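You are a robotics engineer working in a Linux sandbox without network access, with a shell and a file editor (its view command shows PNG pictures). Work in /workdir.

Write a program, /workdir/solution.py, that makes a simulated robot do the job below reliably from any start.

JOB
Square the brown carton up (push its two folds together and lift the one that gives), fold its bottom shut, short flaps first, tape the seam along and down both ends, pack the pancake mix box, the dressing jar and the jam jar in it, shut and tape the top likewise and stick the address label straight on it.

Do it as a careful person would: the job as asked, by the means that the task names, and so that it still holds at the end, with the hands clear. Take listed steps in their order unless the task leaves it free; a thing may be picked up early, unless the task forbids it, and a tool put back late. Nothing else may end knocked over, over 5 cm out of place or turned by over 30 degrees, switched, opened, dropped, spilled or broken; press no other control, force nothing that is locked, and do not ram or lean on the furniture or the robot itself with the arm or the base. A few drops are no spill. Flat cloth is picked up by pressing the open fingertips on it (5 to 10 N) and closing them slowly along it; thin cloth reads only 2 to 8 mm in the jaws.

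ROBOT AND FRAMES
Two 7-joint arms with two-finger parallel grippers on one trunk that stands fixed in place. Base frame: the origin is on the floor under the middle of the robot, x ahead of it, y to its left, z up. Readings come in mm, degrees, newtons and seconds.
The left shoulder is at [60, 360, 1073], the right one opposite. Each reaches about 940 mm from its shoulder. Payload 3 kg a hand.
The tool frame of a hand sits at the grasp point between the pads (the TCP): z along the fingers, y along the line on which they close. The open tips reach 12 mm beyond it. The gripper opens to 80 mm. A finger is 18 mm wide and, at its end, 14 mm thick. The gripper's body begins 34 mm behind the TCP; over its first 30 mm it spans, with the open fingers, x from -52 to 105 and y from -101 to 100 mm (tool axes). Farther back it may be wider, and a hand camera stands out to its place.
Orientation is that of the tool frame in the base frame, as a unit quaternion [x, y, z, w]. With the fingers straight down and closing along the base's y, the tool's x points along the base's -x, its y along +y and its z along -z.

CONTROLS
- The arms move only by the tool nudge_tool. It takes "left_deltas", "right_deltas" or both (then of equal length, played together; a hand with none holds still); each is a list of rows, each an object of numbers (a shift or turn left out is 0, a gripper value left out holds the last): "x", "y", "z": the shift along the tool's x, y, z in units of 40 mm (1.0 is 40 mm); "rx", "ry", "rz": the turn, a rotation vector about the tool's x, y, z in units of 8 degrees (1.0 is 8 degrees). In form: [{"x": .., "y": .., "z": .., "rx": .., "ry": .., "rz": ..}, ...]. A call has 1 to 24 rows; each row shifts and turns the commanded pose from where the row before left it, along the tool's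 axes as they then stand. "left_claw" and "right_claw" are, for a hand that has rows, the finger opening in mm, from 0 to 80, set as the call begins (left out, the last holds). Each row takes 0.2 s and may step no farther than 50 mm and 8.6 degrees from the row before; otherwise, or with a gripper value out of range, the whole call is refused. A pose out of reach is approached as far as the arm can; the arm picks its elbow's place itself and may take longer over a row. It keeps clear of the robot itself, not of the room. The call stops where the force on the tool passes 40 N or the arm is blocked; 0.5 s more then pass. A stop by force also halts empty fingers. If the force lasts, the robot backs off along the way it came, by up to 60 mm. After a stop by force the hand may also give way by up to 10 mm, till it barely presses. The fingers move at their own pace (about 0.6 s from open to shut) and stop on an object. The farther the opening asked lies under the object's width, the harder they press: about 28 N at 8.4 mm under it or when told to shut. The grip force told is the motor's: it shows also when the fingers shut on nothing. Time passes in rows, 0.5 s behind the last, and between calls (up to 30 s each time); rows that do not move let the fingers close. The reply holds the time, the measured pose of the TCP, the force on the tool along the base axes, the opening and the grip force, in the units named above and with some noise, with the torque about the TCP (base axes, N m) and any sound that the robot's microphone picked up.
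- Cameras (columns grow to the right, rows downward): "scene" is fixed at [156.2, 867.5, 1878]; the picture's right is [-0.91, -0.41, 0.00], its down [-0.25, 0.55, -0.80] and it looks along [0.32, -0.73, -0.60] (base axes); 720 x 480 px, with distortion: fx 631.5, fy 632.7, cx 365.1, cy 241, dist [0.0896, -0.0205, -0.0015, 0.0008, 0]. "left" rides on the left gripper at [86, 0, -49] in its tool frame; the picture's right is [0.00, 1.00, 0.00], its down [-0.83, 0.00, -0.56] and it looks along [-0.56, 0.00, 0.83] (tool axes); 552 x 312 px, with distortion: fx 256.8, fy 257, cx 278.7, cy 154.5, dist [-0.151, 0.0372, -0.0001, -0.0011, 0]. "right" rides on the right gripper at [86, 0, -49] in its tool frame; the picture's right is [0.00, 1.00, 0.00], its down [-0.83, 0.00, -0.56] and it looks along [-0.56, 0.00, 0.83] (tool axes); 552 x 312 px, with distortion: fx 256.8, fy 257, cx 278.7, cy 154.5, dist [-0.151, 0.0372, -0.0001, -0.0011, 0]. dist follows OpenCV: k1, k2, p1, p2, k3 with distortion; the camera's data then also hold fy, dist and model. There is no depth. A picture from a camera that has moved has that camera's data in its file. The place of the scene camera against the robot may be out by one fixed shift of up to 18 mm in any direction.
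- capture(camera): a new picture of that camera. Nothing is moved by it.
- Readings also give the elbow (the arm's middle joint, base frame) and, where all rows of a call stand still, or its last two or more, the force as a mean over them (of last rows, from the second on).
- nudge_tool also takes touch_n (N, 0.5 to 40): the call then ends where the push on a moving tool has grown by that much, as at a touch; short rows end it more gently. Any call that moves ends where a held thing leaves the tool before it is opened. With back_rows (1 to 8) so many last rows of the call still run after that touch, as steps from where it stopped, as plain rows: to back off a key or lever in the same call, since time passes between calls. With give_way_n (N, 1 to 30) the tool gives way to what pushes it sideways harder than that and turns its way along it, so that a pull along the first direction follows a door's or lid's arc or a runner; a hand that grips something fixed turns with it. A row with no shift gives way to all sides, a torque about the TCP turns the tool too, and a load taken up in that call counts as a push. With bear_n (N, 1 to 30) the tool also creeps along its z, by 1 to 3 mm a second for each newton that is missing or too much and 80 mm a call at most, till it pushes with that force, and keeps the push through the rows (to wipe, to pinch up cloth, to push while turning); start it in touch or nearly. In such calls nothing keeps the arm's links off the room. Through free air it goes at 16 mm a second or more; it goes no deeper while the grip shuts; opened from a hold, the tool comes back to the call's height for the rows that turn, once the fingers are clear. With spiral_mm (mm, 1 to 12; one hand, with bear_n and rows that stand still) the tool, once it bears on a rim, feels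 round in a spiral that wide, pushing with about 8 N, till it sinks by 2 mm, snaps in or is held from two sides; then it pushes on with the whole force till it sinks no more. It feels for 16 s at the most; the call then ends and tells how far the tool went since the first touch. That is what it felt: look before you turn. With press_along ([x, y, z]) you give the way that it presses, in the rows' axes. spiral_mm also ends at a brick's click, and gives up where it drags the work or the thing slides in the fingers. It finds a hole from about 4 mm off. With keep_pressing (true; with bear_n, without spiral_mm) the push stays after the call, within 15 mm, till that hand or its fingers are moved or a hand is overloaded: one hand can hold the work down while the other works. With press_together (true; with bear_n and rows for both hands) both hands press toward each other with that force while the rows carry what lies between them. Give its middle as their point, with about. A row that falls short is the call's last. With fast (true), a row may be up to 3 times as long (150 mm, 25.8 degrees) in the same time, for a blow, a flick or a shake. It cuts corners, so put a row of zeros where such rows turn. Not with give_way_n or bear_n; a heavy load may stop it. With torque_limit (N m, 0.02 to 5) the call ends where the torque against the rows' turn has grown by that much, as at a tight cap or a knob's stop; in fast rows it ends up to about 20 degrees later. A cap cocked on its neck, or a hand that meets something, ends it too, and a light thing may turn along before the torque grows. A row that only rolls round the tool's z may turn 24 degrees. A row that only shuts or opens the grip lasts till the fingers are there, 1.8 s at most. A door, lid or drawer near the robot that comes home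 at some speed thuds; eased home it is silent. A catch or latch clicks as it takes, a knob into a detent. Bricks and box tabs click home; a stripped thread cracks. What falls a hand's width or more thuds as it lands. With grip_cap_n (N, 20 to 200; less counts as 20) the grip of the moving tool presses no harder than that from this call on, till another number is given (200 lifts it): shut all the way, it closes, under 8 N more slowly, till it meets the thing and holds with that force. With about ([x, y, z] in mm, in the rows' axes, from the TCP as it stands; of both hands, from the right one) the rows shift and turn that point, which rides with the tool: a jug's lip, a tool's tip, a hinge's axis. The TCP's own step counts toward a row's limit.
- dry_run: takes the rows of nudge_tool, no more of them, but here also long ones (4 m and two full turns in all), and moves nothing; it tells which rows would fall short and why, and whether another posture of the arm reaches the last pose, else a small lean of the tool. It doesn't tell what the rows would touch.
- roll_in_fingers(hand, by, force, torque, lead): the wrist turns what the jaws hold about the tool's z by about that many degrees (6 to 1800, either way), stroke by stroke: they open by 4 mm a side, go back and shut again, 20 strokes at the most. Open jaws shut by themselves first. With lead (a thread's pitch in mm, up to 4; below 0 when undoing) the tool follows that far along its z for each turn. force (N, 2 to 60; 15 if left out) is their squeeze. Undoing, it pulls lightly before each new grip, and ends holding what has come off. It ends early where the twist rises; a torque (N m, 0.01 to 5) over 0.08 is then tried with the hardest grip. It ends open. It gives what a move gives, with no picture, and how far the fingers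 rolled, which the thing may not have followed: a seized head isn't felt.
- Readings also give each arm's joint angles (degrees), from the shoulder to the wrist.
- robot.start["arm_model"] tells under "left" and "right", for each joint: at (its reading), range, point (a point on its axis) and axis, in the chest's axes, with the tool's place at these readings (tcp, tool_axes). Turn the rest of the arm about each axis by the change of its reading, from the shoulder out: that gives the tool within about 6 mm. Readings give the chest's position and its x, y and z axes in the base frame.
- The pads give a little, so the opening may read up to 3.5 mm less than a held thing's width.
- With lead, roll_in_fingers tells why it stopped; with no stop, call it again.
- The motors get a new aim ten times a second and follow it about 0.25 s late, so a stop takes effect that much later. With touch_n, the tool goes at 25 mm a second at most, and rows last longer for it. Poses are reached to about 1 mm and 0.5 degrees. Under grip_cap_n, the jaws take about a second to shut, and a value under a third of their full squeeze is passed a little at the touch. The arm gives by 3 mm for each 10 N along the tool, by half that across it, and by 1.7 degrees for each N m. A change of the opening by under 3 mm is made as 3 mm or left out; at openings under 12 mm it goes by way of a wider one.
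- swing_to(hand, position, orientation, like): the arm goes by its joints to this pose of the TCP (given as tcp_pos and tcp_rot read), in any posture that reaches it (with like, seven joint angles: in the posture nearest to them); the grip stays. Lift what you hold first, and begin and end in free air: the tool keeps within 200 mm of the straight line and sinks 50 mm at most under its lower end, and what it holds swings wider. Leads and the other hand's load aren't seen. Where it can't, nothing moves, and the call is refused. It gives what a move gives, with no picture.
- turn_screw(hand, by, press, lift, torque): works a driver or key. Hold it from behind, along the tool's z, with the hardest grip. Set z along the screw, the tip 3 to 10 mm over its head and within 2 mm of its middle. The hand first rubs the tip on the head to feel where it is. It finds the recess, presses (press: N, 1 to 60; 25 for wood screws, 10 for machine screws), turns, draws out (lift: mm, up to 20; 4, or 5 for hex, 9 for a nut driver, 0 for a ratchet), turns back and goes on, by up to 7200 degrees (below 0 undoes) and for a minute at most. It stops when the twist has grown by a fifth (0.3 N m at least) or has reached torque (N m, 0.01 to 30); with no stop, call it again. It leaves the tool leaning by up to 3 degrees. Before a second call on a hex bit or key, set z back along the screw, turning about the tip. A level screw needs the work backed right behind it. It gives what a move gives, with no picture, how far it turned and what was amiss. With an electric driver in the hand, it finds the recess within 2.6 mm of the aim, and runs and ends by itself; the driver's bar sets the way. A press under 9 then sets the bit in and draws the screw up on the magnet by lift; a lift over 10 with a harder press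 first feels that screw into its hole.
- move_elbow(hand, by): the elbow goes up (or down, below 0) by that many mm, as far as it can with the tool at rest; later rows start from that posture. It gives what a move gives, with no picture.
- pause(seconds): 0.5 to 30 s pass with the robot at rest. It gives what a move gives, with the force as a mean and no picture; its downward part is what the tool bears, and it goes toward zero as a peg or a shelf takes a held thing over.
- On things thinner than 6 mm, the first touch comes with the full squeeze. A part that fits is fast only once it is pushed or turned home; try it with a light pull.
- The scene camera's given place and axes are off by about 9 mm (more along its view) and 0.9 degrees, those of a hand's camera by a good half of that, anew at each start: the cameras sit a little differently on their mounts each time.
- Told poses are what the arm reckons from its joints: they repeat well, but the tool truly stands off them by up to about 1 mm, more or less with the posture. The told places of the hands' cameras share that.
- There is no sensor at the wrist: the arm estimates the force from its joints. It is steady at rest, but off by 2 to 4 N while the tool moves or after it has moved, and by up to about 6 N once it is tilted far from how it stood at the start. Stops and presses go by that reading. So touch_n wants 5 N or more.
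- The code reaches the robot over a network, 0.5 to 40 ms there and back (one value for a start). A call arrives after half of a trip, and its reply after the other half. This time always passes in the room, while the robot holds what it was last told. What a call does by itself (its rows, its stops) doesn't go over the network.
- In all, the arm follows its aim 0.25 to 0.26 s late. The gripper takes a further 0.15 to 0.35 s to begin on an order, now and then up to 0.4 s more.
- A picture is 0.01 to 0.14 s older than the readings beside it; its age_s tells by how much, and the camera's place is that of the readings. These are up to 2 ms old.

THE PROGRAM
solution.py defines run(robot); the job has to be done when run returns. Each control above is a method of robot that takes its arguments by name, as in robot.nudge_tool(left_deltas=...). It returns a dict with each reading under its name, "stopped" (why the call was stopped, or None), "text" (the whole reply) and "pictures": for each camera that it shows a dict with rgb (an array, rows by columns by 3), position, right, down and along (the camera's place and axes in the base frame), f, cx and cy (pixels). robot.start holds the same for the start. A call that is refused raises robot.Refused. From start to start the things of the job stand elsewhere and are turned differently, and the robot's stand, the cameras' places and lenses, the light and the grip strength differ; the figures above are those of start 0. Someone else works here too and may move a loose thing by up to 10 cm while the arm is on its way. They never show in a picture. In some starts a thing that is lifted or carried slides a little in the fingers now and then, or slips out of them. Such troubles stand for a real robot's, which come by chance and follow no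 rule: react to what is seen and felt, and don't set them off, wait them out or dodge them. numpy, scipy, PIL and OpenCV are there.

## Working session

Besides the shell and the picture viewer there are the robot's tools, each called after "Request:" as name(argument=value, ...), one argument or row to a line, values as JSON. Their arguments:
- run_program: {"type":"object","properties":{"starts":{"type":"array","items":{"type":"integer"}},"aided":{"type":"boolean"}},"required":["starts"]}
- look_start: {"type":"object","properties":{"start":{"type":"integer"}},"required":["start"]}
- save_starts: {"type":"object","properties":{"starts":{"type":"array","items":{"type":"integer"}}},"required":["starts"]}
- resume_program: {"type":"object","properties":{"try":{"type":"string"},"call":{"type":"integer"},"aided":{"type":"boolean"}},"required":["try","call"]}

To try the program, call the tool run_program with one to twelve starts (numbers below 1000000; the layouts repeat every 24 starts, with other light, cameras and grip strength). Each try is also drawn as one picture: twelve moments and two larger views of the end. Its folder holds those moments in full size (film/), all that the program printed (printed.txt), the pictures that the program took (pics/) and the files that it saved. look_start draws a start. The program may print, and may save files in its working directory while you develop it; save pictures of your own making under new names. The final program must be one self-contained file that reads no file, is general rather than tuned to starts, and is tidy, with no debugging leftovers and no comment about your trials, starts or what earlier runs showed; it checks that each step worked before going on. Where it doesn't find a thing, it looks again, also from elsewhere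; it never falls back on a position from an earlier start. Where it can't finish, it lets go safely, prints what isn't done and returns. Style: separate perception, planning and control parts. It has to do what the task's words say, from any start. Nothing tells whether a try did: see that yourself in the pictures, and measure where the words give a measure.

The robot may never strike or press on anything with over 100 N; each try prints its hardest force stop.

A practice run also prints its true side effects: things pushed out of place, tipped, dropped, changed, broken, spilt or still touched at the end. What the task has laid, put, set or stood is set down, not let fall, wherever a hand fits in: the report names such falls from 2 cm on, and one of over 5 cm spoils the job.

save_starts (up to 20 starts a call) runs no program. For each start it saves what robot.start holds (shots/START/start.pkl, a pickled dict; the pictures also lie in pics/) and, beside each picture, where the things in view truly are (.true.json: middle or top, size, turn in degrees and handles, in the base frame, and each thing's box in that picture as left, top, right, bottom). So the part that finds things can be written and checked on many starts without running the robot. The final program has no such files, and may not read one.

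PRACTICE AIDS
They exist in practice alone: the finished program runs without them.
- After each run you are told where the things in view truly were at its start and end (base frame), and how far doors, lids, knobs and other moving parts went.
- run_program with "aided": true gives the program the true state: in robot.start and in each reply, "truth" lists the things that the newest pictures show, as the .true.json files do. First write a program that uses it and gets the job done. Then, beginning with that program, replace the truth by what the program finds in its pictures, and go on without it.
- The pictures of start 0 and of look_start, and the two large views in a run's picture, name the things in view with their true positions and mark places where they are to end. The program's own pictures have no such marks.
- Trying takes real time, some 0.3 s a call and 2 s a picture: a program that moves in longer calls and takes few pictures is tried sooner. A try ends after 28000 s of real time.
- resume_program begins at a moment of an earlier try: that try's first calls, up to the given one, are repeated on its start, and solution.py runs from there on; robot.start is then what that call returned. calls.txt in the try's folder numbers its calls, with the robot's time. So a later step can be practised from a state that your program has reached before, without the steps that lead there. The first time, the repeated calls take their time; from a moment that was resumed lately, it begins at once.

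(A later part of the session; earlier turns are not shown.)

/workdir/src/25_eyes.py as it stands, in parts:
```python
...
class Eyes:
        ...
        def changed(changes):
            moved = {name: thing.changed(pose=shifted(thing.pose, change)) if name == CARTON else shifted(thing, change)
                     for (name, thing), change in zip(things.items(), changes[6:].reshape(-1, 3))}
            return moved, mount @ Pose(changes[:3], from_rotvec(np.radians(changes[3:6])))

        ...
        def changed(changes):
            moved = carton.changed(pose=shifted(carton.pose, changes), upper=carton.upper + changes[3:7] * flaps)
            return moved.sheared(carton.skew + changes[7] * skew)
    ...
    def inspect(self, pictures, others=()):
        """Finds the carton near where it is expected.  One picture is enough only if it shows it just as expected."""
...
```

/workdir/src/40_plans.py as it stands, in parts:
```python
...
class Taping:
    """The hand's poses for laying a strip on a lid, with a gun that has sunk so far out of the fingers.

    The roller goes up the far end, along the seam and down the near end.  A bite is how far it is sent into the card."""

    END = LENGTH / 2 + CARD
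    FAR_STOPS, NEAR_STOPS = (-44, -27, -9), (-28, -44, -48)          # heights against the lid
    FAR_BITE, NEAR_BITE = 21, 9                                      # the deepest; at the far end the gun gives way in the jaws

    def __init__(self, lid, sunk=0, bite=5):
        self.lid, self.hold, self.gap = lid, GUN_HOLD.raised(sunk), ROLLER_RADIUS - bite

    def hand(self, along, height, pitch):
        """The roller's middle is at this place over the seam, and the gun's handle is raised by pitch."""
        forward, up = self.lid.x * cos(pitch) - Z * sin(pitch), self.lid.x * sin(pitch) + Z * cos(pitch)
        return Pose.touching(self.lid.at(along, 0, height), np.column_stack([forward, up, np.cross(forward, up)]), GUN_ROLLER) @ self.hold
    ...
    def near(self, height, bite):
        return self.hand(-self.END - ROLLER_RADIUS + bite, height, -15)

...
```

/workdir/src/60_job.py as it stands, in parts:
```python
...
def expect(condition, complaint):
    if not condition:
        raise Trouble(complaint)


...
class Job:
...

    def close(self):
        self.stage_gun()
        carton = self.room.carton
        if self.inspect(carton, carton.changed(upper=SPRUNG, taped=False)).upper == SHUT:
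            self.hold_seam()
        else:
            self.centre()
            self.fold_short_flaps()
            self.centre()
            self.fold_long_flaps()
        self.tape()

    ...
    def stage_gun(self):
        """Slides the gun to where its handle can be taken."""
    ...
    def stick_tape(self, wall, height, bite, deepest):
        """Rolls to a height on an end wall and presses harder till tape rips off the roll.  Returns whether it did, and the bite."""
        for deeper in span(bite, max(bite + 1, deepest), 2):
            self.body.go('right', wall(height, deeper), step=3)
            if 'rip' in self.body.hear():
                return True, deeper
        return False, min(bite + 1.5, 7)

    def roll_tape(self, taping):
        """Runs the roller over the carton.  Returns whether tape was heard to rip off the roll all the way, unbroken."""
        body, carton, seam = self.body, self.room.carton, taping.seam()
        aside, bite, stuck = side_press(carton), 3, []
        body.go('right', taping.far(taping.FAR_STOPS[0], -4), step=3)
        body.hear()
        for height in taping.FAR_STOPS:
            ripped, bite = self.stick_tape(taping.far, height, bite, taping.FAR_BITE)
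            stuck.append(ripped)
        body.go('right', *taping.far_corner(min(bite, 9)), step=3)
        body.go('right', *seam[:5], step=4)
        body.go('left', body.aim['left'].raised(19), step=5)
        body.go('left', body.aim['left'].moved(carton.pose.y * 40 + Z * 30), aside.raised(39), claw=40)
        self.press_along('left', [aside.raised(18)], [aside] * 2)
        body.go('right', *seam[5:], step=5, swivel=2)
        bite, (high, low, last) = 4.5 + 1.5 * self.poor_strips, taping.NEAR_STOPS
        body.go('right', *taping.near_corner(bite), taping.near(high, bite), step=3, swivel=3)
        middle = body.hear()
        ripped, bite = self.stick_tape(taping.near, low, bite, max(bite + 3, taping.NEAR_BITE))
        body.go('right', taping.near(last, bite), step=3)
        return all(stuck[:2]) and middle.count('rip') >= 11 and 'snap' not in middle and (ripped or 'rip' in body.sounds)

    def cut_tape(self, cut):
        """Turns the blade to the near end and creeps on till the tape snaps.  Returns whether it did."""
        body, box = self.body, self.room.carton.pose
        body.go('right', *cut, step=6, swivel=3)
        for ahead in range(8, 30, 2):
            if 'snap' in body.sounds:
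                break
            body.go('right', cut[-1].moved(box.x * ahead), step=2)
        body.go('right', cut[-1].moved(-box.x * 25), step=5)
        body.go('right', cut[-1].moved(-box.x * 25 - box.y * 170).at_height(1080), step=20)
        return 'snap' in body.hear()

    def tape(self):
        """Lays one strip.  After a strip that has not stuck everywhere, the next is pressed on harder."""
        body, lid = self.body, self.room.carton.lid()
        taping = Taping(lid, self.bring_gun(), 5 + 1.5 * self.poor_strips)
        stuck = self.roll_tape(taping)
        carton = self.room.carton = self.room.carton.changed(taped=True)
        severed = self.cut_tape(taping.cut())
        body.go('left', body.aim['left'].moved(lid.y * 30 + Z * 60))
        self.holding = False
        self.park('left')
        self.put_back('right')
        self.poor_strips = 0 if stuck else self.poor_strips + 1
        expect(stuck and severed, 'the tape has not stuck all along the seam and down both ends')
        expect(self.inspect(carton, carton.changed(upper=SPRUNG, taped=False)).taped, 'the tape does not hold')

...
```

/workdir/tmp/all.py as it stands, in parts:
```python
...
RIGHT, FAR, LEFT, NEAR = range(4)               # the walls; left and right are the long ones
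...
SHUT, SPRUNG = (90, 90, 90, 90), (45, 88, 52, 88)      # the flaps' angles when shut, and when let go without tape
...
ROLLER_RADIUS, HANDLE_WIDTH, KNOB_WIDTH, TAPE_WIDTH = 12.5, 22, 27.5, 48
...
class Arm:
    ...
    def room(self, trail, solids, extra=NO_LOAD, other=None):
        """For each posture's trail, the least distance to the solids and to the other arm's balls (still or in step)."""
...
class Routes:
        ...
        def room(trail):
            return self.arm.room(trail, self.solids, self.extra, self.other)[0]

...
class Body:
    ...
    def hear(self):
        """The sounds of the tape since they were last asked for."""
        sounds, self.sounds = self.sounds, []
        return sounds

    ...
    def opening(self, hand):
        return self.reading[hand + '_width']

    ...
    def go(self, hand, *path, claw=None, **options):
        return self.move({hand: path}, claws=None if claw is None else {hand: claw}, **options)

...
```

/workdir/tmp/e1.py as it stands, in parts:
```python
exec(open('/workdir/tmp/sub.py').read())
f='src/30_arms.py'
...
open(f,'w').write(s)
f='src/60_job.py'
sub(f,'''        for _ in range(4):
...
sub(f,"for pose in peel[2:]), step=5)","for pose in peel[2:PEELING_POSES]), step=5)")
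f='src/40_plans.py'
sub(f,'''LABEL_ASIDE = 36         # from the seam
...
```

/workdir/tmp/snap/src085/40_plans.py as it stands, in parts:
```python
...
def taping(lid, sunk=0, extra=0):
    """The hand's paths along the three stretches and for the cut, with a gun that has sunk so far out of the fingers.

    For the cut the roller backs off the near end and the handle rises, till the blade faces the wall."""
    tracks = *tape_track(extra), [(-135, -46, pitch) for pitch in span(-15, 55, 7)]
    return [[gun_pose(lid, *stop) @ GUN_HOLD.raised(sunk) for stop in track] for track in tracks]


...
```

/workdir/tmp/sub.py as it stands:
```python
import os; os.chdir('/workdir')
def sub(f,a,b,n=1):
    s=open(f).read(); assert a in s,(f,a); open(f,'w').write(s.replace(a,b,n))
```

```bash
cd /workdir; cat dev/harness.py; for s in 77 80 82 83 86; do echo == $s; grep -n -i "stick\|hear\|cut" runs/092_start$s/log.txt | cut -c1-230 | head -70; done
```

```text
import time, json, pickle, traceback
np.set_printoptions(precision=1, suppress=True, linewidth=200)
_print = print
def print(*a):
    with open('log.txt', 'a') as f: _print(*a, file=f)
    if a and str(a[0]) in ('FAIL', 'DONE'): _print(*a)
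TRUE_NAMES = {GUN: 'red tape gun', LABEL: 'address label'}
pk = lambda P: P and (P.p, P.R)
def packed_room(room):
    c = room.carton
    return dict(places={k: pk(v) for k, v in room.places.items()}, centred=1, carton=c and dict(pose=pk(c.pose), upper=c.upper, lower=c.lower, skew=c.skew, taped=c.taped))
class Logger(Eyes):
    def attach(s, job):
        s.job, s.T, s.n, s.tally, s.calls = job, {}, 0, '', 0; b = job.body; ask = b.ask
        def asked(control, **k):
            rep = ask(control, **k); s.calls += 1
            if rep.get('pictures'): s.T = {t['name']: t for t in rep.get('truth', [])}
            if rep['stopped'] and 'touch_n' not in k: print('    stopped', str(rep['stopped'])[:90], 'call', s.calls, *[(h[0], b.pose(h).p, b.force(h), b.opening(h), b.joints(h)[0].round()) for h in HANDS if h + '_deltas' in k or k.get('hand') == h])
            if 'short' in rep['text']: print('    SHORT', [l[:200] for l in rep['text'].split('\n') if 'short' in l], rep.get('left_joint angles'), rep.get('right_joint angles'))
            if 'thud' in rep['text']: print('    THUD t%.0f' % rep['clock'])
            elif any(l.startswith('heard') and 'rip' not in l for l in rep['text'].split('\n')): print('    heard t%.0f' % rep['clock'], [l[:100] for l in rep['text'].split('\n') if l.startswith('heard')])
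            return rep
        b.ask = asked
    def keep(s, kind, name, views, prior):
        s.n += 1; j = s.job
        vs = [{**{k: v for k, v in view.items() if k != 'rgb'}, 'png': cv2.imencode('.png', view['rgb'])[1]} for view in views]
        pickle.dump(dict(kind=kind, name=name, views=vs, prior=prior, after=packed_room(s.room), truth=s.T, mount=pk(s.mounts['right']), home=pk(j.gun_home), holding=j.holding,
                         tool=pk(j.body.pose('right')), q={h: j.body.joints(h) for h in HANDS}, w={h: j.body.opening(h) for h in HANDS}, opening=j.body.opening('right'), clock=j.body.reading['clock']), open('look%03d.pkl' % s.n, 'wb'))
        out = '  %3d t%.0f' % (s.n, j.body.reading['clock']); return out
    def off(s, name):
        t, P = s.T.get(TRUE_NAMES.get(name, name)), s.room.places.get(name)
        if not t or not P: return ''
        return 'err(%.1f %.1f %.1f)%s' % (*(P.p[:2] - t['centre'][:2]), 0 if 'jar' in name else wrap(P.yaw - t['yaw'], 90), ' TILT %s' % t['tilt'] if t['tilt'] else '')
    def carton_off(s):
        c = s.room.carton; F = [t for n, t in s.T.items() if n.endswith('flap') and 'pivot' in t]; W = [t for n, t in s.T.items() if n.endswith('wall')]
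        if not F: return ''
        keys = [(k, e) for k in range(4) for e in (1, -1)]; H = np.array([c.flap(k, end=e).p for k, e in keys]); idx = [np.linalg.norm(H - t['pivot'], axis=1).argmin() for t in F]
        d = np.mean([H[i] - t['pivot'] for t, i in zip(F, idx)], axis=0); up = {keys[i][0]: t['now'] for t, i in zip(F, idx) if keys[i][1] > 0}
        return 'err%s true %s%s' % (d, ' '.join('%.0f' % up[k] if k in up else '-' for k in range(4)) if c.stands() else '', ' skew %.1f' % (180 - W[0]['now'] if 'back' in W[0]['name'] else W[0]['now']) if W else '')
    def survey(s, views):
        s.tally = ''; prior = packed_room(s.room); ok = Eyes.survey(s, views)
        print(s.keep('survey', None, views, prior) if not ok else ' ', 'survey', len(views), ok, s.tally); return ok
    def calibrate(s, views):
        s.tally = ''; prior = packed_room(s.room); Eyes.calibrate(s, views); m = s.mounts['right']
        print(s.keep('calibrate', None, views, prior), len(views), s.tally, 'mount', m.p, np.degrees(to_rotvec(m.R)), *['%s %s %.0f' % (n[:4], P.p[:2], P.yaw) for n, P in s.room.places.items()])
    def moved(s, prior, but):
        return ' '.join('GLANCE %s %s' % (n, P.p[:2] - prior['places'][n][0][:2]) for n, P in s.room.places.items() if n != but and np.abs(P.p - prior['places'][n][0]).max() > 1)
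    def locate(s, name, view, *a):
        s.tally = ''; prior = packed_room(s.room); ok = Eyes.locate(s, name, view, *a); P = s.room.places[name]; by = np.linalg.norm(P.p - prior['places'][name][0])
        print(s.keep('locate', name, [view], prior), view['hand'][0], '' if ok else 'MISS', s.tally, P.p[:2], round(P.yaw), s.off(name), 'BY %.0f' % by if by > 8 else '', s.moved(prior, name)); return ok
    def seek_label(s, view):
        s.tally = ''; P = Eyes.seek_label(s, view); t = s.T.get('address label'); lid = s.room.carton.lid()
        print(s.keep('label', LABEL, [view], packed_room(s.room)), s.tally, t and (lid.inner(t['centre']), wrap(t['yaw'] - lid.yaw, 90), t['tilt'])); return P
    def inspect(s, views, *a):
        s.tally = ''; prior = packed_room(s.room); ok = Eyes.inspect(s, views, *a); c = s.room.carton; P = c.floor() if c.lies() else c.pose if c.stands() else pivot(c, 0); by = np.linalg.norm(c.pose.p - prior['carton']['pose'][0])
        print(s.keep('inspect', None, views, prior), '' if ok else 'MISS', s.tally, P.p[:2], '%.1f' % P.yaw, np.round(c.upper).astype(int) if c.stands() else '', '%.1f' % c.skew, s.carton_off(), 'BY %.0f' % by if by > 8 else '', s.moved(prior, None)); return ok
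JOBS = []
import sys
_adjust = adjust
def adjust(model, spreads, views, shown, *a):
    change, agreeing = _adjust(model, spreads, views, shown, *a); JOBS[-1].eyes.tally += ' %d/%d' % (agreeing.sum(), np.sum(shown)); return change, agreeing
def wrapped(cls, name, after=None, before=None):
    plain = getattr(cls, name)
    def method(self, *a, **k):
        if before: before(self, *a)
        out = plain(self, *a, **k)
        if after: after(self, out, *a)
        return out
    method.__name__ = name; setattr(cls, name, method)
wrapped(Job, 'let_go', before=lambda job: sys.exc_info()[1] and note('trouble', sys.exc_info()[1]))
wrapped(Job, 'stick_tape', lambda job, out, wall, height, *a: print('  NOTE stick', height, out[0], '%.1f' % out[1], job.body.force('right'), job.body.opening('right')))
wrapped(Body, 'hear', lambda b, out: len(out) > 1 and print('  NOTE heard', ''.join(w[0] for w in out)))
wrapped(Job, 'cut_tape', lambda job, out, *a: print('  NOTE cut', out))
wrapped(Job, 'find_label', lambda job, place: print('  NOTE label', place and (place.p, place.yaw)))
_seat = Eyes.gun_seat
def seat(picture):
    out = _seat(picture); e = JOBS[-1].eyes; print(e.keep('snap', 'seat', [picture], None), 'NOTE seat', out, JOBS[-1].body.opening('right'), JOBS[-1].body.reading['right_grip_force']); return out
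Eyes.gun_seat = staticmethod(seat)
def dev_job(robot, resume=None):
    job = Job(robot); JOBS.append(job); job.eyes = Logger(job.room); job.eyes.attach(job); b = job.body
    if resume:
        b.rest(); b.aim = {h: b.pose(h) for h in HANDS}; d = resume['after']; c = d['carton']
        job.room.places.update({n: Pose(*P) for n, P in d['places'].items()}); job.room.carton = Carton(Pose(*c['pose']), c['upper'], c['lower'], c['skew'], c.get('taped', False))
        job.eyes.mounts['right'] = Pose(*resume['mount']); job.gun_home = resume['home'] and Pose(*resume['home']); job.holding = resume['holding']
    return job
def st(job, tag=''):
    b = job.body; print(tag, 't%.0f' % b.reading['clock'], *[f"{h[0].upper()} {b.pose(h).p} F{b.force(h)} w{b.opening(h)}" for h in HANDS])
def chk(job, tag=''):
    b = job.body; F = [b.force(h) for h in HANDS]; b.picture('scene'); print('   ', tag, job.eyes.carton_off(), *F)
def snap(job, tag):
    b = job.body; F = [b.force(h) for h in HANDS]; view = job.picture(); e = job.eyes; t = e.T.get('red tape gun' if 'right' in job.taken else 'address label')
    print(e.keep('snap', tag, [view], None), tag, *F, b.opening('right'), t and ((b.pose('right') if 'right' in job.taken else job.room.carton.lid()).inner(t['centre']), t['tilt'], round(t['yaw'])))
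def note(tag, e):
    if tag != 'trouble': return print('  NOTE', tag, e)
    J = JOBS[-1]; print(J.eyes.keep('trouble', str(e), [], None), 'state', *[J.body.joints(h)[0].round() for h in HANDS])
    print('  TROUBLE', e, [(f.name, f.lineno) for f in traceback.extract_tb(e.__traceback__)[1:] if f.name not in ('go', 'move', 'expect')])
def steps(job, first=0, last=99):
    for k, (task, step) in list(enumerate(job.steps()))[first:last + 1]:
        print('==', k, step.__name__, round(job.body.reading['clock']), 'call', job.eyes.calls)
        try: complaint = job.attempt(step)
        except Exception as e: complaint = traceback.format_exc()
        if complaint: print('FAIL', complaint); st(job); job.body.picture('scene'); return
    if last > 90: job.let_go(); print('DONE', round(job.body.reading['clock']))

def ends(job):
    c = job.room.carton; lid = c.lid()
    for az, sl, x in ((lid.yaw + 10, 55, -108), (lid.yaw + 165, 38, 108)):
        for a, s in ((0, 0), (-25, 0), (25, -8), (-50, -8)):
            if possible(lambda: job.mover.reach('right', [viewpoint(lid.at(x, 0, -45), az + a, sl + s, 230)], claw=80)):
                print(job.eyes.keep('end', 'near' if x < 0 else 'far', [job.picture()], None), 'end', x); break
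def watch_tape(job):
    close = job.close
    def closed():
        close(); ends(job)
    closed.__name__ = 'close'; job.close = closed
== 77
29:  NOTE stick -44 True 7.0 [ 7.4  3.6 -7.2] 22.0
30:  NOTE stick -27 True 7.0 [ 5.2  2.4 -7.8] 22.0
31:  NOTE stick -9 True 7.0 [ 4.9  2.4 -6.6] 22.0
32:  NOTE heard rrrrrrrrrrrrrr
33:  NOTE stick -44 True 4.5 [-4.3  2.7 -5.9] 22.0
34:    heard t577 ['heard: snap']
35:  NOTE cut True
82:  NOTE stick -44 True 5.0 [ 6.   3.6 -8.4] 22.0
83:  NOTE stick -27 False 6.5 [ 7.6  3.6 -8.5] 23.3
84:  NOTE stick -9 True 10.1 [ 8.   3.2 -7. ] 22.4
85:  NOTE heard rrrrrrrrrrrrr
86:  NOTE stick -44 True 4.5 [-5.6  2.7 -6.5] 22.0
87:    heard t1413 ['heard: snap']
88:  NOTE cut True
97:  NOTE stick -44 True 3.0 [ 6.1  3.9 -7.1] 22.0
98:  NOTE stick -27 False 4.5 [ 7.8  3.5 -8. ] 23.3
99:  NOTE stick -9 True 8.2 [ 6.4  3.  -7.3] 22.2
100:  NOTE heard rrrrrrrrrrrrr
101:  NOTE stick -44 True 6.0 [-8.3  2.7 -5.8] 22.0
102:    heard t1593 ['heard: snap']
103:  NOTE cut True
112:  NOTE stick -44 True 3.0 [ 6.8  2.2 -7.4] 22.0
113:  NOTE stick -27 False 4.5 [ 9.1  2.1 -7.3] 23.5
114:  NOTE stick -9 True 8.2 [ 7.   3.8 -6.1] 22.2
115:  NOTE heard rrrrrrrrrrrr
116:  NOTE stick -44 True 7.5 [-7.6  2.9 -4.9] 25.3
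117:    heard t1770 ['heard: snap']
118:  NOTE heard rs
119:  NOTE cut True
== 80
28:  NOTE stick -44 True 7.0 [ 5.7 -1.1 -2.5] 22.0
29:  NOTE stick -27 True 7.0 [ 5.3 -0.7 -2.6] 22.0
30:  NOTE stick -9 True 7.0 [ 4.  -0.8 -4.2] 22.0
31:  NOTE heard rrrrrrrrrrrr
32:  NOTE stick -44 True 4.5 [-8.6  0.4 -2.4] 24.5
33:    heard t581 ['heard: snap']
34:  NOTE cut True
77:  NOTE stick -44 True 5.0 [ 5.2 -1.1 -2.8] 22.0
78:  NOTE stick -27 False 6.5 [ 7.1 -1.4 -1.4] 23.2
79:  NOTE stick -9 True 10.1 [ 5.  -0.7 -2.3] 22.5
80:  NOTE heard rrrrrrrrrrrrr
81:  NOTE stick -44 True 4.5 [-9.  -0.8 -0.8] 22.0
82:    heard t1328 ['heard: snap']
83:  NOTE cut True
96:  NOTE stick -44 True 5.0 [ 5.5 -0.3 -2. ] 22.0
97:  NOTE stick -27 True 5.0 [ 5.  -1.2 -2.5] 22.0
98:  NOTE stick -9 True 5.0 [ 5.4 -1.6 -2.7] 22.0
99:  NOTE heard rrrrrrrrrrrr
100:  NOTE stick -44 True 6.0 [-10.5  -1.8  -0.7] 24.8
101:    heard t1558 ['heard: snap']
102:  NOTE heard rs
103:  NOTE cut True
== 82
34:  NOTE stick -44 True 5.0 [ 3.5 -3.9 -2. ] 21.8
35:  NOTE stick -27 True 7.0 [ 5.8 -4.3 -3.3] 21.8
36:  NOTE stick -9 True 7.0 [ 4.6 -4.9 -4.7] 21.8
37:  NOTE heard rrrrrrrrrrrrr
38:  NOTE stick -44 True 4.5 [-8.5 -3.1 -2.8] 21.8
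39:    heard t630 ['heard: snap']
40:  NOTE cut True
59:  NOTE stick -44 True 7.0 [ 6.4 -3.3 -3.2] 21.8
60:  NOTE stick -27 True 7.0 [ 4.8 -3.3 -4.3] 21.8
61:  NOTE stick -9 True 7.0 [ 4.9 -3.2 -4.8] 21.8
62:  NOTE heard rrrrrrrrrrrrr
63:  NOTE stick -44 True 4.5 [-8.7 -2.9 -2.1] 21.8
64:    heard t957 ['heard: snap']
65:  NOTE cut True
111:  NOTE stick -44 True 3.0 [ 3.9 -3.3 -2.9] 21.8
112:  NOTE stick -27 False 4.5 [ 5.5 -3.1 -2.5] 23.4
113:  NOTE stick -9 True 8.2 [ 3.  -3.4 -4.1] 22.4
114:  NOTE heard rrrrrrrrrrrrr
115:  NOTE stick -44 True 4.5 [-10.6  -3.4  -2.7] 21.8
116:    heard t1767 ['heard: snap']
117:  NOTE cut True
127:  NOTE stick -44 True 3.0 [ 3.1 -3.7 -3.4] 21.8
128:  NOTE stick -27 True 3.0 [ 3.8 -1.9 -5.7] 21.8
129:  NOTE stick -9 True 3.0 [ 1.9 -2.9 -5.5] 21.8
130:  NOTE heard rrrrrrrrrrrrr
131:  NOTE stick -44 True 6.0 [-10.7  -4.1  -1.4] 21.8
132:    heard t1955 ['heard: snap']
133:  NOTE cut True
== 83
23:  NOTE stick -44 True 15.0 [ 4.7  0.8 -3.6] 23.2
24:  NOTE stick -27 True 17.0 [ 5.3  0.1 -6. ] 23.4
25:  NOTE stick -9 True 19.0 [ 4.7  1.4 -3.1] 23.6
26:  NOTE heard rrrrrrrrrrrr
27:  NOTE stick -44 True 4.5 [-4.   1.1 -2.3] 22.0
28:    heard t529 ['heard: snap']
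29:  NOTE cut True
78:  NOTE stick -44 True 19.0 [ 6.4  1.  -2.7] 23.4
79:  NOTE stick -27 True 21.0 [ 4.5  0.3 -4.9] 23.8
80:  NOTE stick -9 True 21.0 [ 4.3  1.1 -4.2] 23.8
81:  NOTE heard rrrrrrrrrrrr
82:  NOTE stick -44 True 4.5 [-8.4  0.8 -2.4] 24.9
83:    heard t1314 ['heard: snap']
84:  NOTE heard rs
85:  NOTE cut True
== 86
28:  NOTE stick -44 True 7.0 [ 2.   2.2 -4.9] 22.0
29:  NOTE stick -27 True 7.0 [ 2.4  1.5 -6.7] 22.0
30:  NOTE stick -9 True 7.0 [-0.2  1.  -6.2] 22.0
31:  NOTE heard rrrrrrrrrrrr
32:  NOTE stick -44 True 4.5 [-11.6   1.9  -4.7] 22.0
33:    heard t538 ['heard: snap']
34:  NOTE cut True
77:  NOTE stick -44 True 3.0 [-0.1  1.2 -5.8] 22.0
78:  NOTE stick -27 True 3.0 [ 0.4  2.5 -7. ] 22.0
79:  NOTE stick -9 True 3.0 [ 0.6  1.3 -6.8] 22.0
80:  NOTE heard rrrrrrrrrrrrr
81:  NOTE stick -44 True 4.5 [-12.9   1.2  -5.2] 22.0
82:    heard t1285 ['heard: snap']
83:  NOTE cut True
```

```bash
cd /workdir; cat > tmp/e93.py <<'E'
exec(open('/workdir/tmp/sub.py').read())
P, J = 'src/40_plans.py', 'src/60_job.py'
sub(P, "(-44, -27, -9), (-28, -44, -48) ", "(-46, -27, -8), (-28, -44, -48) ")
sub(P, "FAR_BITE, NEAR_BITE = 21, 9 ", "FAR_BITE, NEAR_BITE = 27, 9 ")
sub(J, "        return False, min(bite + 1.5, 7)\n", "        return False, bite\n")
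sub(J, "self.stick_tape(taping.far, height, bite, taping.FAR_BITE)", "self.stick_tape(taping.far, height, bite, bite + 6 if any(stuck) else taping.FAR_BITE)")
sub(J, "bite, (high, low, last) = 4.5 + 1.5 * self.poor_strips, taping.NEAR_STOPS", "bite, (high, low, last) = 4.5, taping.NEAR_STOPS")
sub(J, """        ripped, bite = self.stick_tape(taping.near, low, bite, max(bite + 3, taping.NEAR_BITE))
        body.go('right', taping.near(last, bite), step=3)
        return all(stuck[:2]) and middle.count('rip') >= 11 and 'snap' not in middle and (ripped or 'rip' in body.sounds)
""", """        ripped, bite = self.stick_tape(taping.near, low, bite, taping.NEAR_BITE)
        body.go('right', taping.near(last, bite), step=3)
        if body.opening('right') > HANDLE_WIDTH + 1.5:          # the roller lags and pries the jaws open: free it and set it on again
            body.go('right', taping.near(low, -4), taping.near(low, bite), taping.near(last, bite), step=2)
        return stuck[0] and any(stuck[1:]) and middle.count('rip') >= 11 and 'snap' not in middle and (ripped or 'rip' in body.sounds)
""")
sub(J, "            if 'snap' in body.sounds:\n", "            if body.sounds[-1:] == ['snap']:\n")
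sub(J, "        return 'snap' in body.hear()\n", "        return body.hear()[-1:] == ['snap']\n")
sub(J, """    def close(self):
        self.stage_gun()
        carton = self.room.carton
        if self.inspect(carton, carton.changed(upper=SPRUNG, taped=False)).upper == SHUT:
""", """    def stays_shut(self):
        \"\"\"Looks whether the upper flaps lie shut with no hand on them.\"\"\"
        carton = self.room.carton
        seen = self.inspect(carton, carton.changed(upper=SPRUNG, taped=False))
        if min(seen.upper[LEFT], seen.upper[RIGHT]) > 75:
            self.room.carton = seen.changed(upper=SHUT, taped=carton.taped)
        return self.room.carton.upper == SHUT

    def close(self):
        self.stage_gun()
        if self.stays_shut():
""")
sub(J, "        carton = self.room.carton = self.room.carton.changed(taped=True)\n", "        self.room.carton = self.room.carton.changed(taped=True)\n")
sub(J, "expect(self.inspect(carton, carton.changed(upper=SPRUNG, taped=False)).taped, 'the tape does not hold')", "expect(self.stays_shut(), 'the tape does not hold')")
E
python3 tmp/e93.py; grep -n "SPRUNG\|^SHUT" src/*.py; sed -n '/def inspect/,/^    def [a-z]/p' src/25_eyes.py; grep -h "heard t\|NOTE heard [rs]*s\|NOTE cut" runs/092_start*/log.txt | sed 's/t[0-9]\+//' | sort | uniq -c; sed -n 116,126p runs/092_start82/log.txt | cut -c1-250
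```

```text
src/15_things.py:13:SHUT, SPRUNG = (90, 90, 90, 90), (45, 88, 52, 88)      # the flaps' angles when shut, and when let go without tape
src/25_eyes.py:35:RESTING_FLAPS = ((0, 0, 0, 0), (0, 55, 0, 55), (0, 88, 52, 88), SPRUNG, (-68, 0, -68, 0))
src/60_job.py:418:        seen = self.inspect(carton, carton.changed(upper=SPRUNG, taped=False))
    def inspect(self, pictures, others=()):
        """Finds the carton near where it is expected.  One picture is enough only if it shows it just as expected."""
        carton, views = self.room.carton, [self.view(picture) for picture in pictures]
        found, share = self.seek_flat(views, carton, 30) if carton.skew < 10 else self.seek_among([carton], views)
        others = [*others, *variants(carton)] if share < 0.62 and len(views) > 1 else others
        if others:
            found, share = max((found, share), self.seek_among(others, views), key=lambda fit: self.suits(fit[0], views))
        usual = share > 0.62 and found.pose.distance_to(carton.pose) < 15 and np.abs(np.subtract(found.upper, carton.upper)).max() < 15
        if share < 0.44 or len(views) == 1 and not usual:
            return False
        self.room.carton = found
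        self.glance(views[-1])
        return True

     28     heard  ['heard: snap']
     28   NOTE cut True
      5   NOTE heard rs
      2   NOTE heard srs
    heard t1767 ['heard: snap']
  NOTE cut True
   84 t1794 state [-28. -46.  40. 146.  29.  75.  -5.] [-17.  56.   8.  63.  -8.  61. -82.]
  TROUBLE the tape has not stuck all along the seam and down both ends [('close', 2400), ('tape', 2578)]
   85 t1807 r   81/86 [ 807.5 -486. ] 73   
   86 t1813 MISS  108/143 128/206 [ 646.5 -207.8] -1.0 [90 90 90 90] 92.2   
   87 t1822   237/294 228/384 [ 647.7 -200.5] -1.9 [90 90 90 90] 92.2   
   88 t1852 r   76/86 [ 807.  -486.3] 73   
   89 t1859 r   60/78 [ 807.  -486.9] 73   
   90 t1866 NOTE seat [-6.9 -7.9] 21.8 32.5
   91 t1883 NOTE seat [ -7.3 -11.3] 21.8 31.8
```

```bash
cd /workdir; cat runs/092_start76/log.txt | cut -c1-260; ls runs/092_start76 runs/092_start76/film; nproc
```

```text
== 0 survey 0 call 0
  survey 3 True  73/79 78/87 230/241 34/36 33/34 31/31 622/894
    1 t38 6  2111/2721 mount [ 1.5 -1.3  4.8] [ 0.4  0.2 -0.3] tabl [ 830.8 -141.2] 36 leaf [808.6  70.5] 46 labe [ 942.  -437.3] 32 tape [1069.6 -284.9] 132 panc [407.7  -5.5] -57 dres [501.3 -94.5] 39 jam  [580.7  86.3] 39
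== 1 square_up 38 call 14
    2 t38 state [ 18. -34.   3. 147.   2.  67.  20.] [20. 25. -9. 96. 16. 60. 83.]
  TROUBLE there is no room to square the carton up [('square_up', 2274), ('make_room', 2236), ('fold_start', 1553)]
    3 t50 state [ 18. -34.   3. 147.   2.  67.  20.] [  7. -30. -27. 141. -14.  67. -11.]
  TROUBLE there is no room to square the carton up [('square_up', 2274), ('make_room', 2236), ('fold_start', 1553)]
    4 t53 state [ 18. -34.   3. 147.   2.  67.  20.] [  7. -30. -27. 141. -14.  67. -11.]
  TROUBLE there is no room to square the carton up [('square_up', 2274), ('make_room', 2236), ('fold_start', 1553)]
FAIL there is no room to square the carton up
 t56 L [ 399.9  230.2 1099.5] F[-0.8  2.4 -0.1] w80.0 R [ 430.6 -520.7 1099.1] F[-1.1 -0.8  0. ] w80.0
runs/092_start76:
calls.txt
film
film.png
log.txt
look001.pkl
look002.pkl
look003.pkl
look004.pkl
pics
printed.txt
solution.py

runs/092_start76/film:
00_0s.png
01_5s.png
02_22s.png
03_27s.png
04_32s.png
05_37s.png
06_37s.png
07_43s.png
08_50s.png
09_56s.png
10_56s.png
11_56s.png
2
```

```bash
cd /workdir; export OMP_NUM_THREADS=1; (timeout 150 python3 dev/fake.py 5 -q > tmp/f5.txt 2>&1 &); timeout 70 python3 dev/fake.py 6 -q 2>&1 | tail -8 | cut -c1-250; timeout 70 python3 dev/fake.py 13 -q 2>&1 | tail -8 | cut -c1-250; echo ---; tail -8 tmp/f5.txt | cut -c1-250
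```

```text
6:1 square_up TROUBLE there is no room to square the carton up [('square_up', 2275), ('make_room', 2237), ('fold_start', 1554)]
6 end 24 15
13:1 square_up TROUBLE there is no room to square the carton up [('square_up', 2275), ('make_room', 2237), ('fold_start', 1554)]
13 end 24 15
---
```

View /workdir/runs/092_start76/film.png

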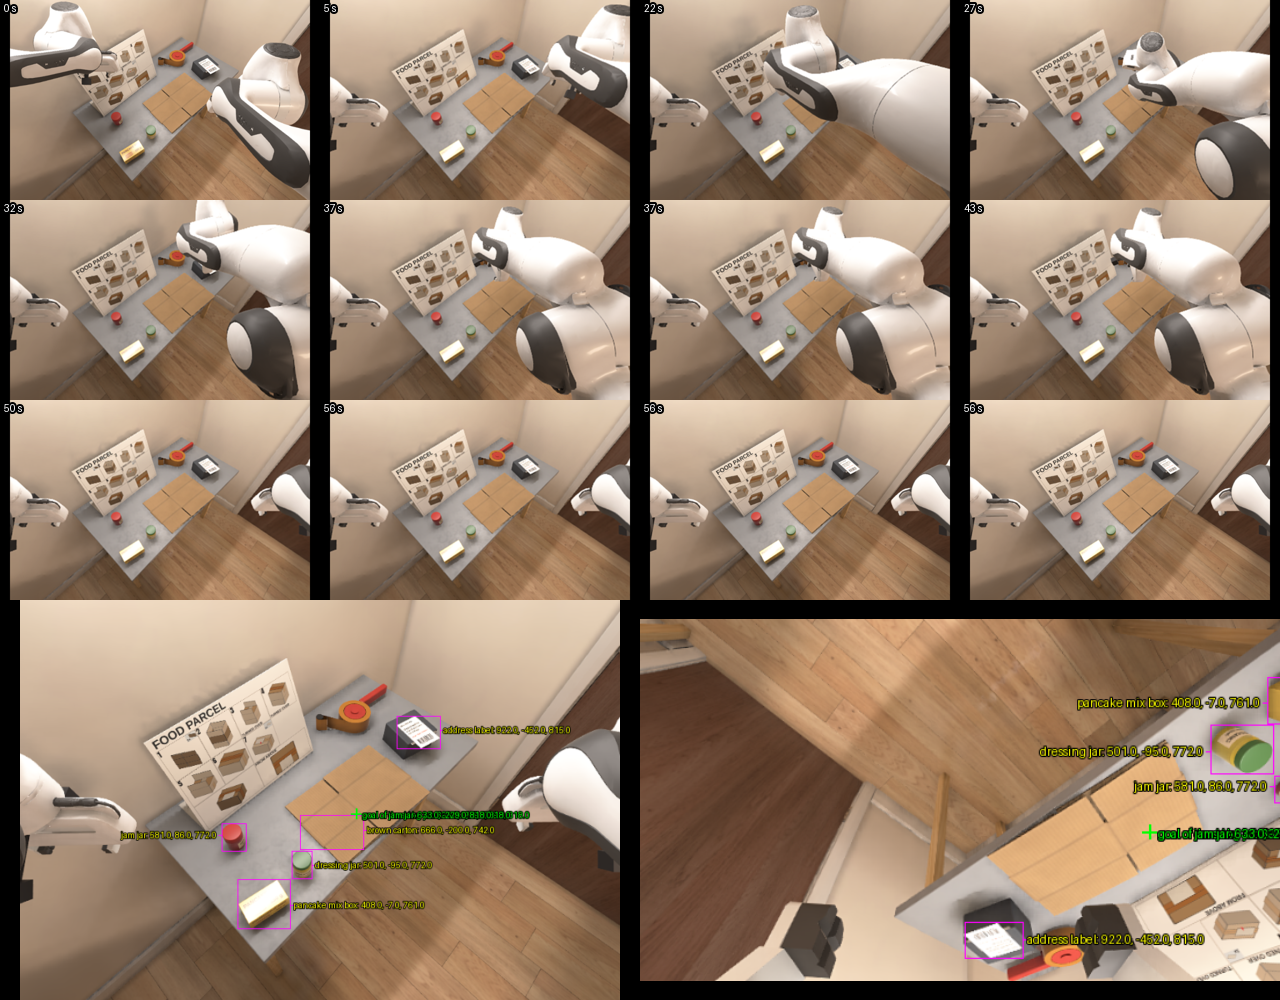

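```bash
cd /workdir; sleep 30; tail -5 tmp/f5.txt | cut -c1-250; cat src/*.py > solution.py; python3 -m py_compile solution.py && echo ok; python3 -m pyflakes solution.py 2>&1 | head; grep -n "open(\|pickle\|truth\|print(" solution.py; sed -n 1,32p solution.py
```

```text
ok
python3.13: No module named pyflakes
2651:            print('Stopped because %s.  Not done: %s.' % (complaint, '; '.join(task for task, _ in steps[done:])))
"""Square up a flat carton, tape its bottom, pack three goods, tape its top and label it.

Parts: geometry, perception, planning, control.  Units: mm, degrees, newtons; base frame.
"""
import contextlib
import functools
import itertools
import math
import re

import cv2
import numpy as np
from scipy import sparse

# =============================================================================================
# Geometry
# =============================================================================================

X, Y, Z = np.eye(3)
HANDS = ('left', 'right')
OTHER = {'left': 'right', 'right': 'left'}


class Trouble(Exception):
    """A step did not work out."""


def vec(*values):
    return np.array(values, float)


def unit(v):
```

Request:
run_program(
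  starts=[102,109],
)

```text
start 102: the program ran to its end; ended at 50 s after 27 calls; force stops 0; side effects: none; picture: runs/093_start102/film.png
truly, at the start (base frame, mm): brown carton middle [646.0, -203.0, 742.0], turned -43.0 degrees; pancake mix box middle [486.0, -88.0, 761.0], turned -27.0 degrees; brown carton inside top [616.0, -235.0, 818.0], turned -43.0 degrees; dressing jar middle [479.0, 50.0, 772.0], turned -35.0 degrees; jam jar middle [585.0, 0.0, 772.0], turned -43.0 degrees; address label middle [910.0, -423.0, 815.0], turned -27.0 degrees; brown carton back bottom flap middle [697.0, -369.0, 751.0], turned to 0.0 degrees (shut 90.0, open 0.0); brown carton front bottom flap middle [586.0, -268.0, 742.0], turned to 0.0 degrees (shut 90.0, open 0.0); brown carton left bottom flap middle [567.0, -245.0, 748.0], turned to 0.0 degrees (shut 90.0, open 0.0); brown carton right bottom flap middle [721.0, -387.0, 744.0], turned to -0.0 degrees (shut 90.0, open 0.0); leaflet middle [776.0, 71.0, 885.0], turned -44.0 degrees; brown carton back wall middle [757.0, -304.0, 751.0], turned to 178.0 degrees (shut 90.0, open 0.0); brown carton left wall middle [624.0, -182.0, 748.0], turned to 2.0 degrees (shut 90.0, open 0.0); brown carton left top flap middle [682.0, -120.0, 748.0], turned to 0.0 degrees (shut 90.0, open 0.0); brown carton front top flap middle [707.0, -137.0, 742.0], turned to 0.0 degrees (shut 90.0, open 0.0); brown carton back top flap middle [817.0, -239.0, 751.0], turned to 0.0 degrees (shut 90.0, open 0.0)
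truly, at the end (base frame, mm): brown carton middle [646.0, -203.0, 742.0], turned -43.0 degrees; pancake mix box middle [486.0, -88.0, 761.0], turned -27.0 degrees; brown carton inside top [616.0, -235.0, 818.0], turned -43.0 degrees; dressing jar middle [479.0, 50.0, 772.0], turned -35.0 degrees; jam jar middle [585.0, 0.0, 772.0], turned -43.0 degrees; address label middle [910.0, -423.0, 815.0], turned -27.0 degrees
truly, parts that move: brown carton back bottom flap turns from 90 (shut) to 0 (open) degrees: 0 at the start, 0 to 0 on the way, 0 at the end; brown carton front bottom flap turns from 90 (shut) to 0 (open) degrees: 0 at the start, 0 to 0 on the way, 0 at the end; brown carton left bottom flap turns from 90 (shut) to 0 (open) degrees: 0 at the start, 0 to 0 on the way, 0 at the end; brown carton right bottom flap turns from 90 (shut) to 0 (open) degrees: -0 at the start, -0 to -0 on the way, -0 at the end; brown carton back wall turns from 90 (shut) to 0 (open) degrees: 178 at the start, 178 to 178 on the way, 178 at the end; brown carton left wall turns from 90 (shut) to 0 (open) degrees: 2 at the start, 2 to 2 on the way, 2 at the end; brown carton left top flap turns from 90 (shut) to 0 (open) degrees: 0 at the start, 0 to 0 on the way, 0 at the end; brown carton front top flap turns from 90 (shut) to 0 (open) degrees: 0 at the start, 0 to 0 on the way, 0 at the end
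Stopped because there is no room to square the carton up.  Not done: square the carton up; stand it on its top; shut and tape its bottom; put the tape gun aside; turn the carton over; open its top out; pack the goods; raise the top flaps; shut and tape its top; put the tape gun back; stick the label on.

start 109: the program ran to its end; ended at 53 s after 27 calls; force stops 0; side effects: none; picture: runs/093_start109/film.png
truly, at the start (base frame, mm): brown carton middle [655.0, -188.0, 742.0], turned -38.0 degrees; pancake mix box middle [486.0, -70.0, 761.0], turned 90.0 degrees; brown carton inside top [628.0, -224.0, 818.0], turned -38.0 degrees; dressing jar middle [587.0, -10.0, 772.0], turned -2.0 degrees; jam jar middle [498.0, 86.0, 772.0], turned 21.0 degrees; address label middle [899.0, -417.0, 815.0], turned -55.0 degrees; brown carton front bottom flap middle [601.0, -259.0, 742.0], turned to 0.0 degrees (shut 90.0, open 0.0); brown carton left bottom flap middle [580.0, -237.0, 748.0], turned to 0.0 degrees (shut 90.0, open 0.0); brown carton back bottom flap middle [720.0, -350.0, 751.0], turned to 0.0 degrees (shut 90.0, open 0.0); brown carton right bottom flap middle [746.0, -365.0, 744.0], turned to -0.0 degrees (shut 90.0, open 0.0); brown carton left wall middle [631.0, -170.0, 748.0], turned to 2.0 degrees (shut 90.0, open 0.0); brown carton back wall middle [774.0, -280.0, 751.0], turned to 178.0 degrees (shut 90.0, open 0.0); leaflet middle [744.0, 78.0, 885.0], turned -38.0 degrees
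truly, at the end (base frame, mm): brown carton middle [655.0, -188.0, 742.0], turned -38.0 degrees; pancake mix box middle [486.0, -70.0, 761.0], turned 90.0 degrees; brown carton inside top [628.0, -224.0, 818.0], turned -38.0 degrees; dressing jar middle [587.0, -10.0, 772.0], turned -2.0 degrees; jam jar middle [498.0, 86.0, 772.0], turned 21.0 degrees; address label middle [899.0, -417.0, 815.0], turned -55.0 degrees
truly, parts that move: brown carton front bottom flap turns from 90 (shut) to 0 (open) degrees: 0 at the start, 0 to 0 on the way, 0 at the end; brown carton left bottom flap turns from 90 (shut) to 0 (open) degrees: 0 at the start, 0 to 0 on the way, 0 at the end; brown carton back bottom flap turns from 90 (shut) to 0 (open) degrees: 0 at the start, 0 to 0 on the way, 0 at the end; brown carton right bottom flap turns from 90 (shut) to 0 (open) degrees: -0 at the start, -0 to -0 on the way, -0 at the end; brown carton left wall turns from 90 (shut) to 0 (open) degrees: 2 at the start, 2 to 2 on the way, 2 at the end; brown carton back wall turns from 90 (shut) to 0 (open) degrees: 178 at the start, 178 to 178 on the way, 178 at the end; brown carton left top flap turns from 90 (shut) to 0 (open) degrees: 0 at the start, 0 to 0 on the way, 0 at the end; brown carton front top flap turns from 90 (shut) to 0 (open) degrees: 0 at the start, 0 to 0 on the way, 0 at the end
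Stopped because there is no room to square the carton up.  Not done: square the carton up; stand it on its top; shut and tape its bottom; put the tape gun aside; turn the carton over; open its top out; pack the goods; raise the top flaps; shut and tape its top; put the tape gun back; stick the label on.
```

```bash
cd /workdir; tail -5 tmp/f5.txt | cut -c1-250; pgrep -fa fake.py
```

```text
5:3 close     t 494 n242 cpu 12 swings 2 gap   6 (27, 4) (8, 4) (111, 'dress') (2, 'tape ') 
5:4 return_gun t 530 n261 cpu  6 swings 1 gap 310 (27, 4) (4, 4) (396, 'panca') (3, 'label') 
5:10 return_gun t1154 n553 cpu  5 swings 1 gap 293 (29, 4) (6, 7) (416, 'table') (3, 'label') 
5 end 1267 614 p d G5/7(162,-88,l49,0s) G4/4(65,-40,l32,0s) G7/8(173,96,l49,0s) j p* d* j* G7/7(156,-88,l41,0s) G7/7(169,91,l49,0s)
```

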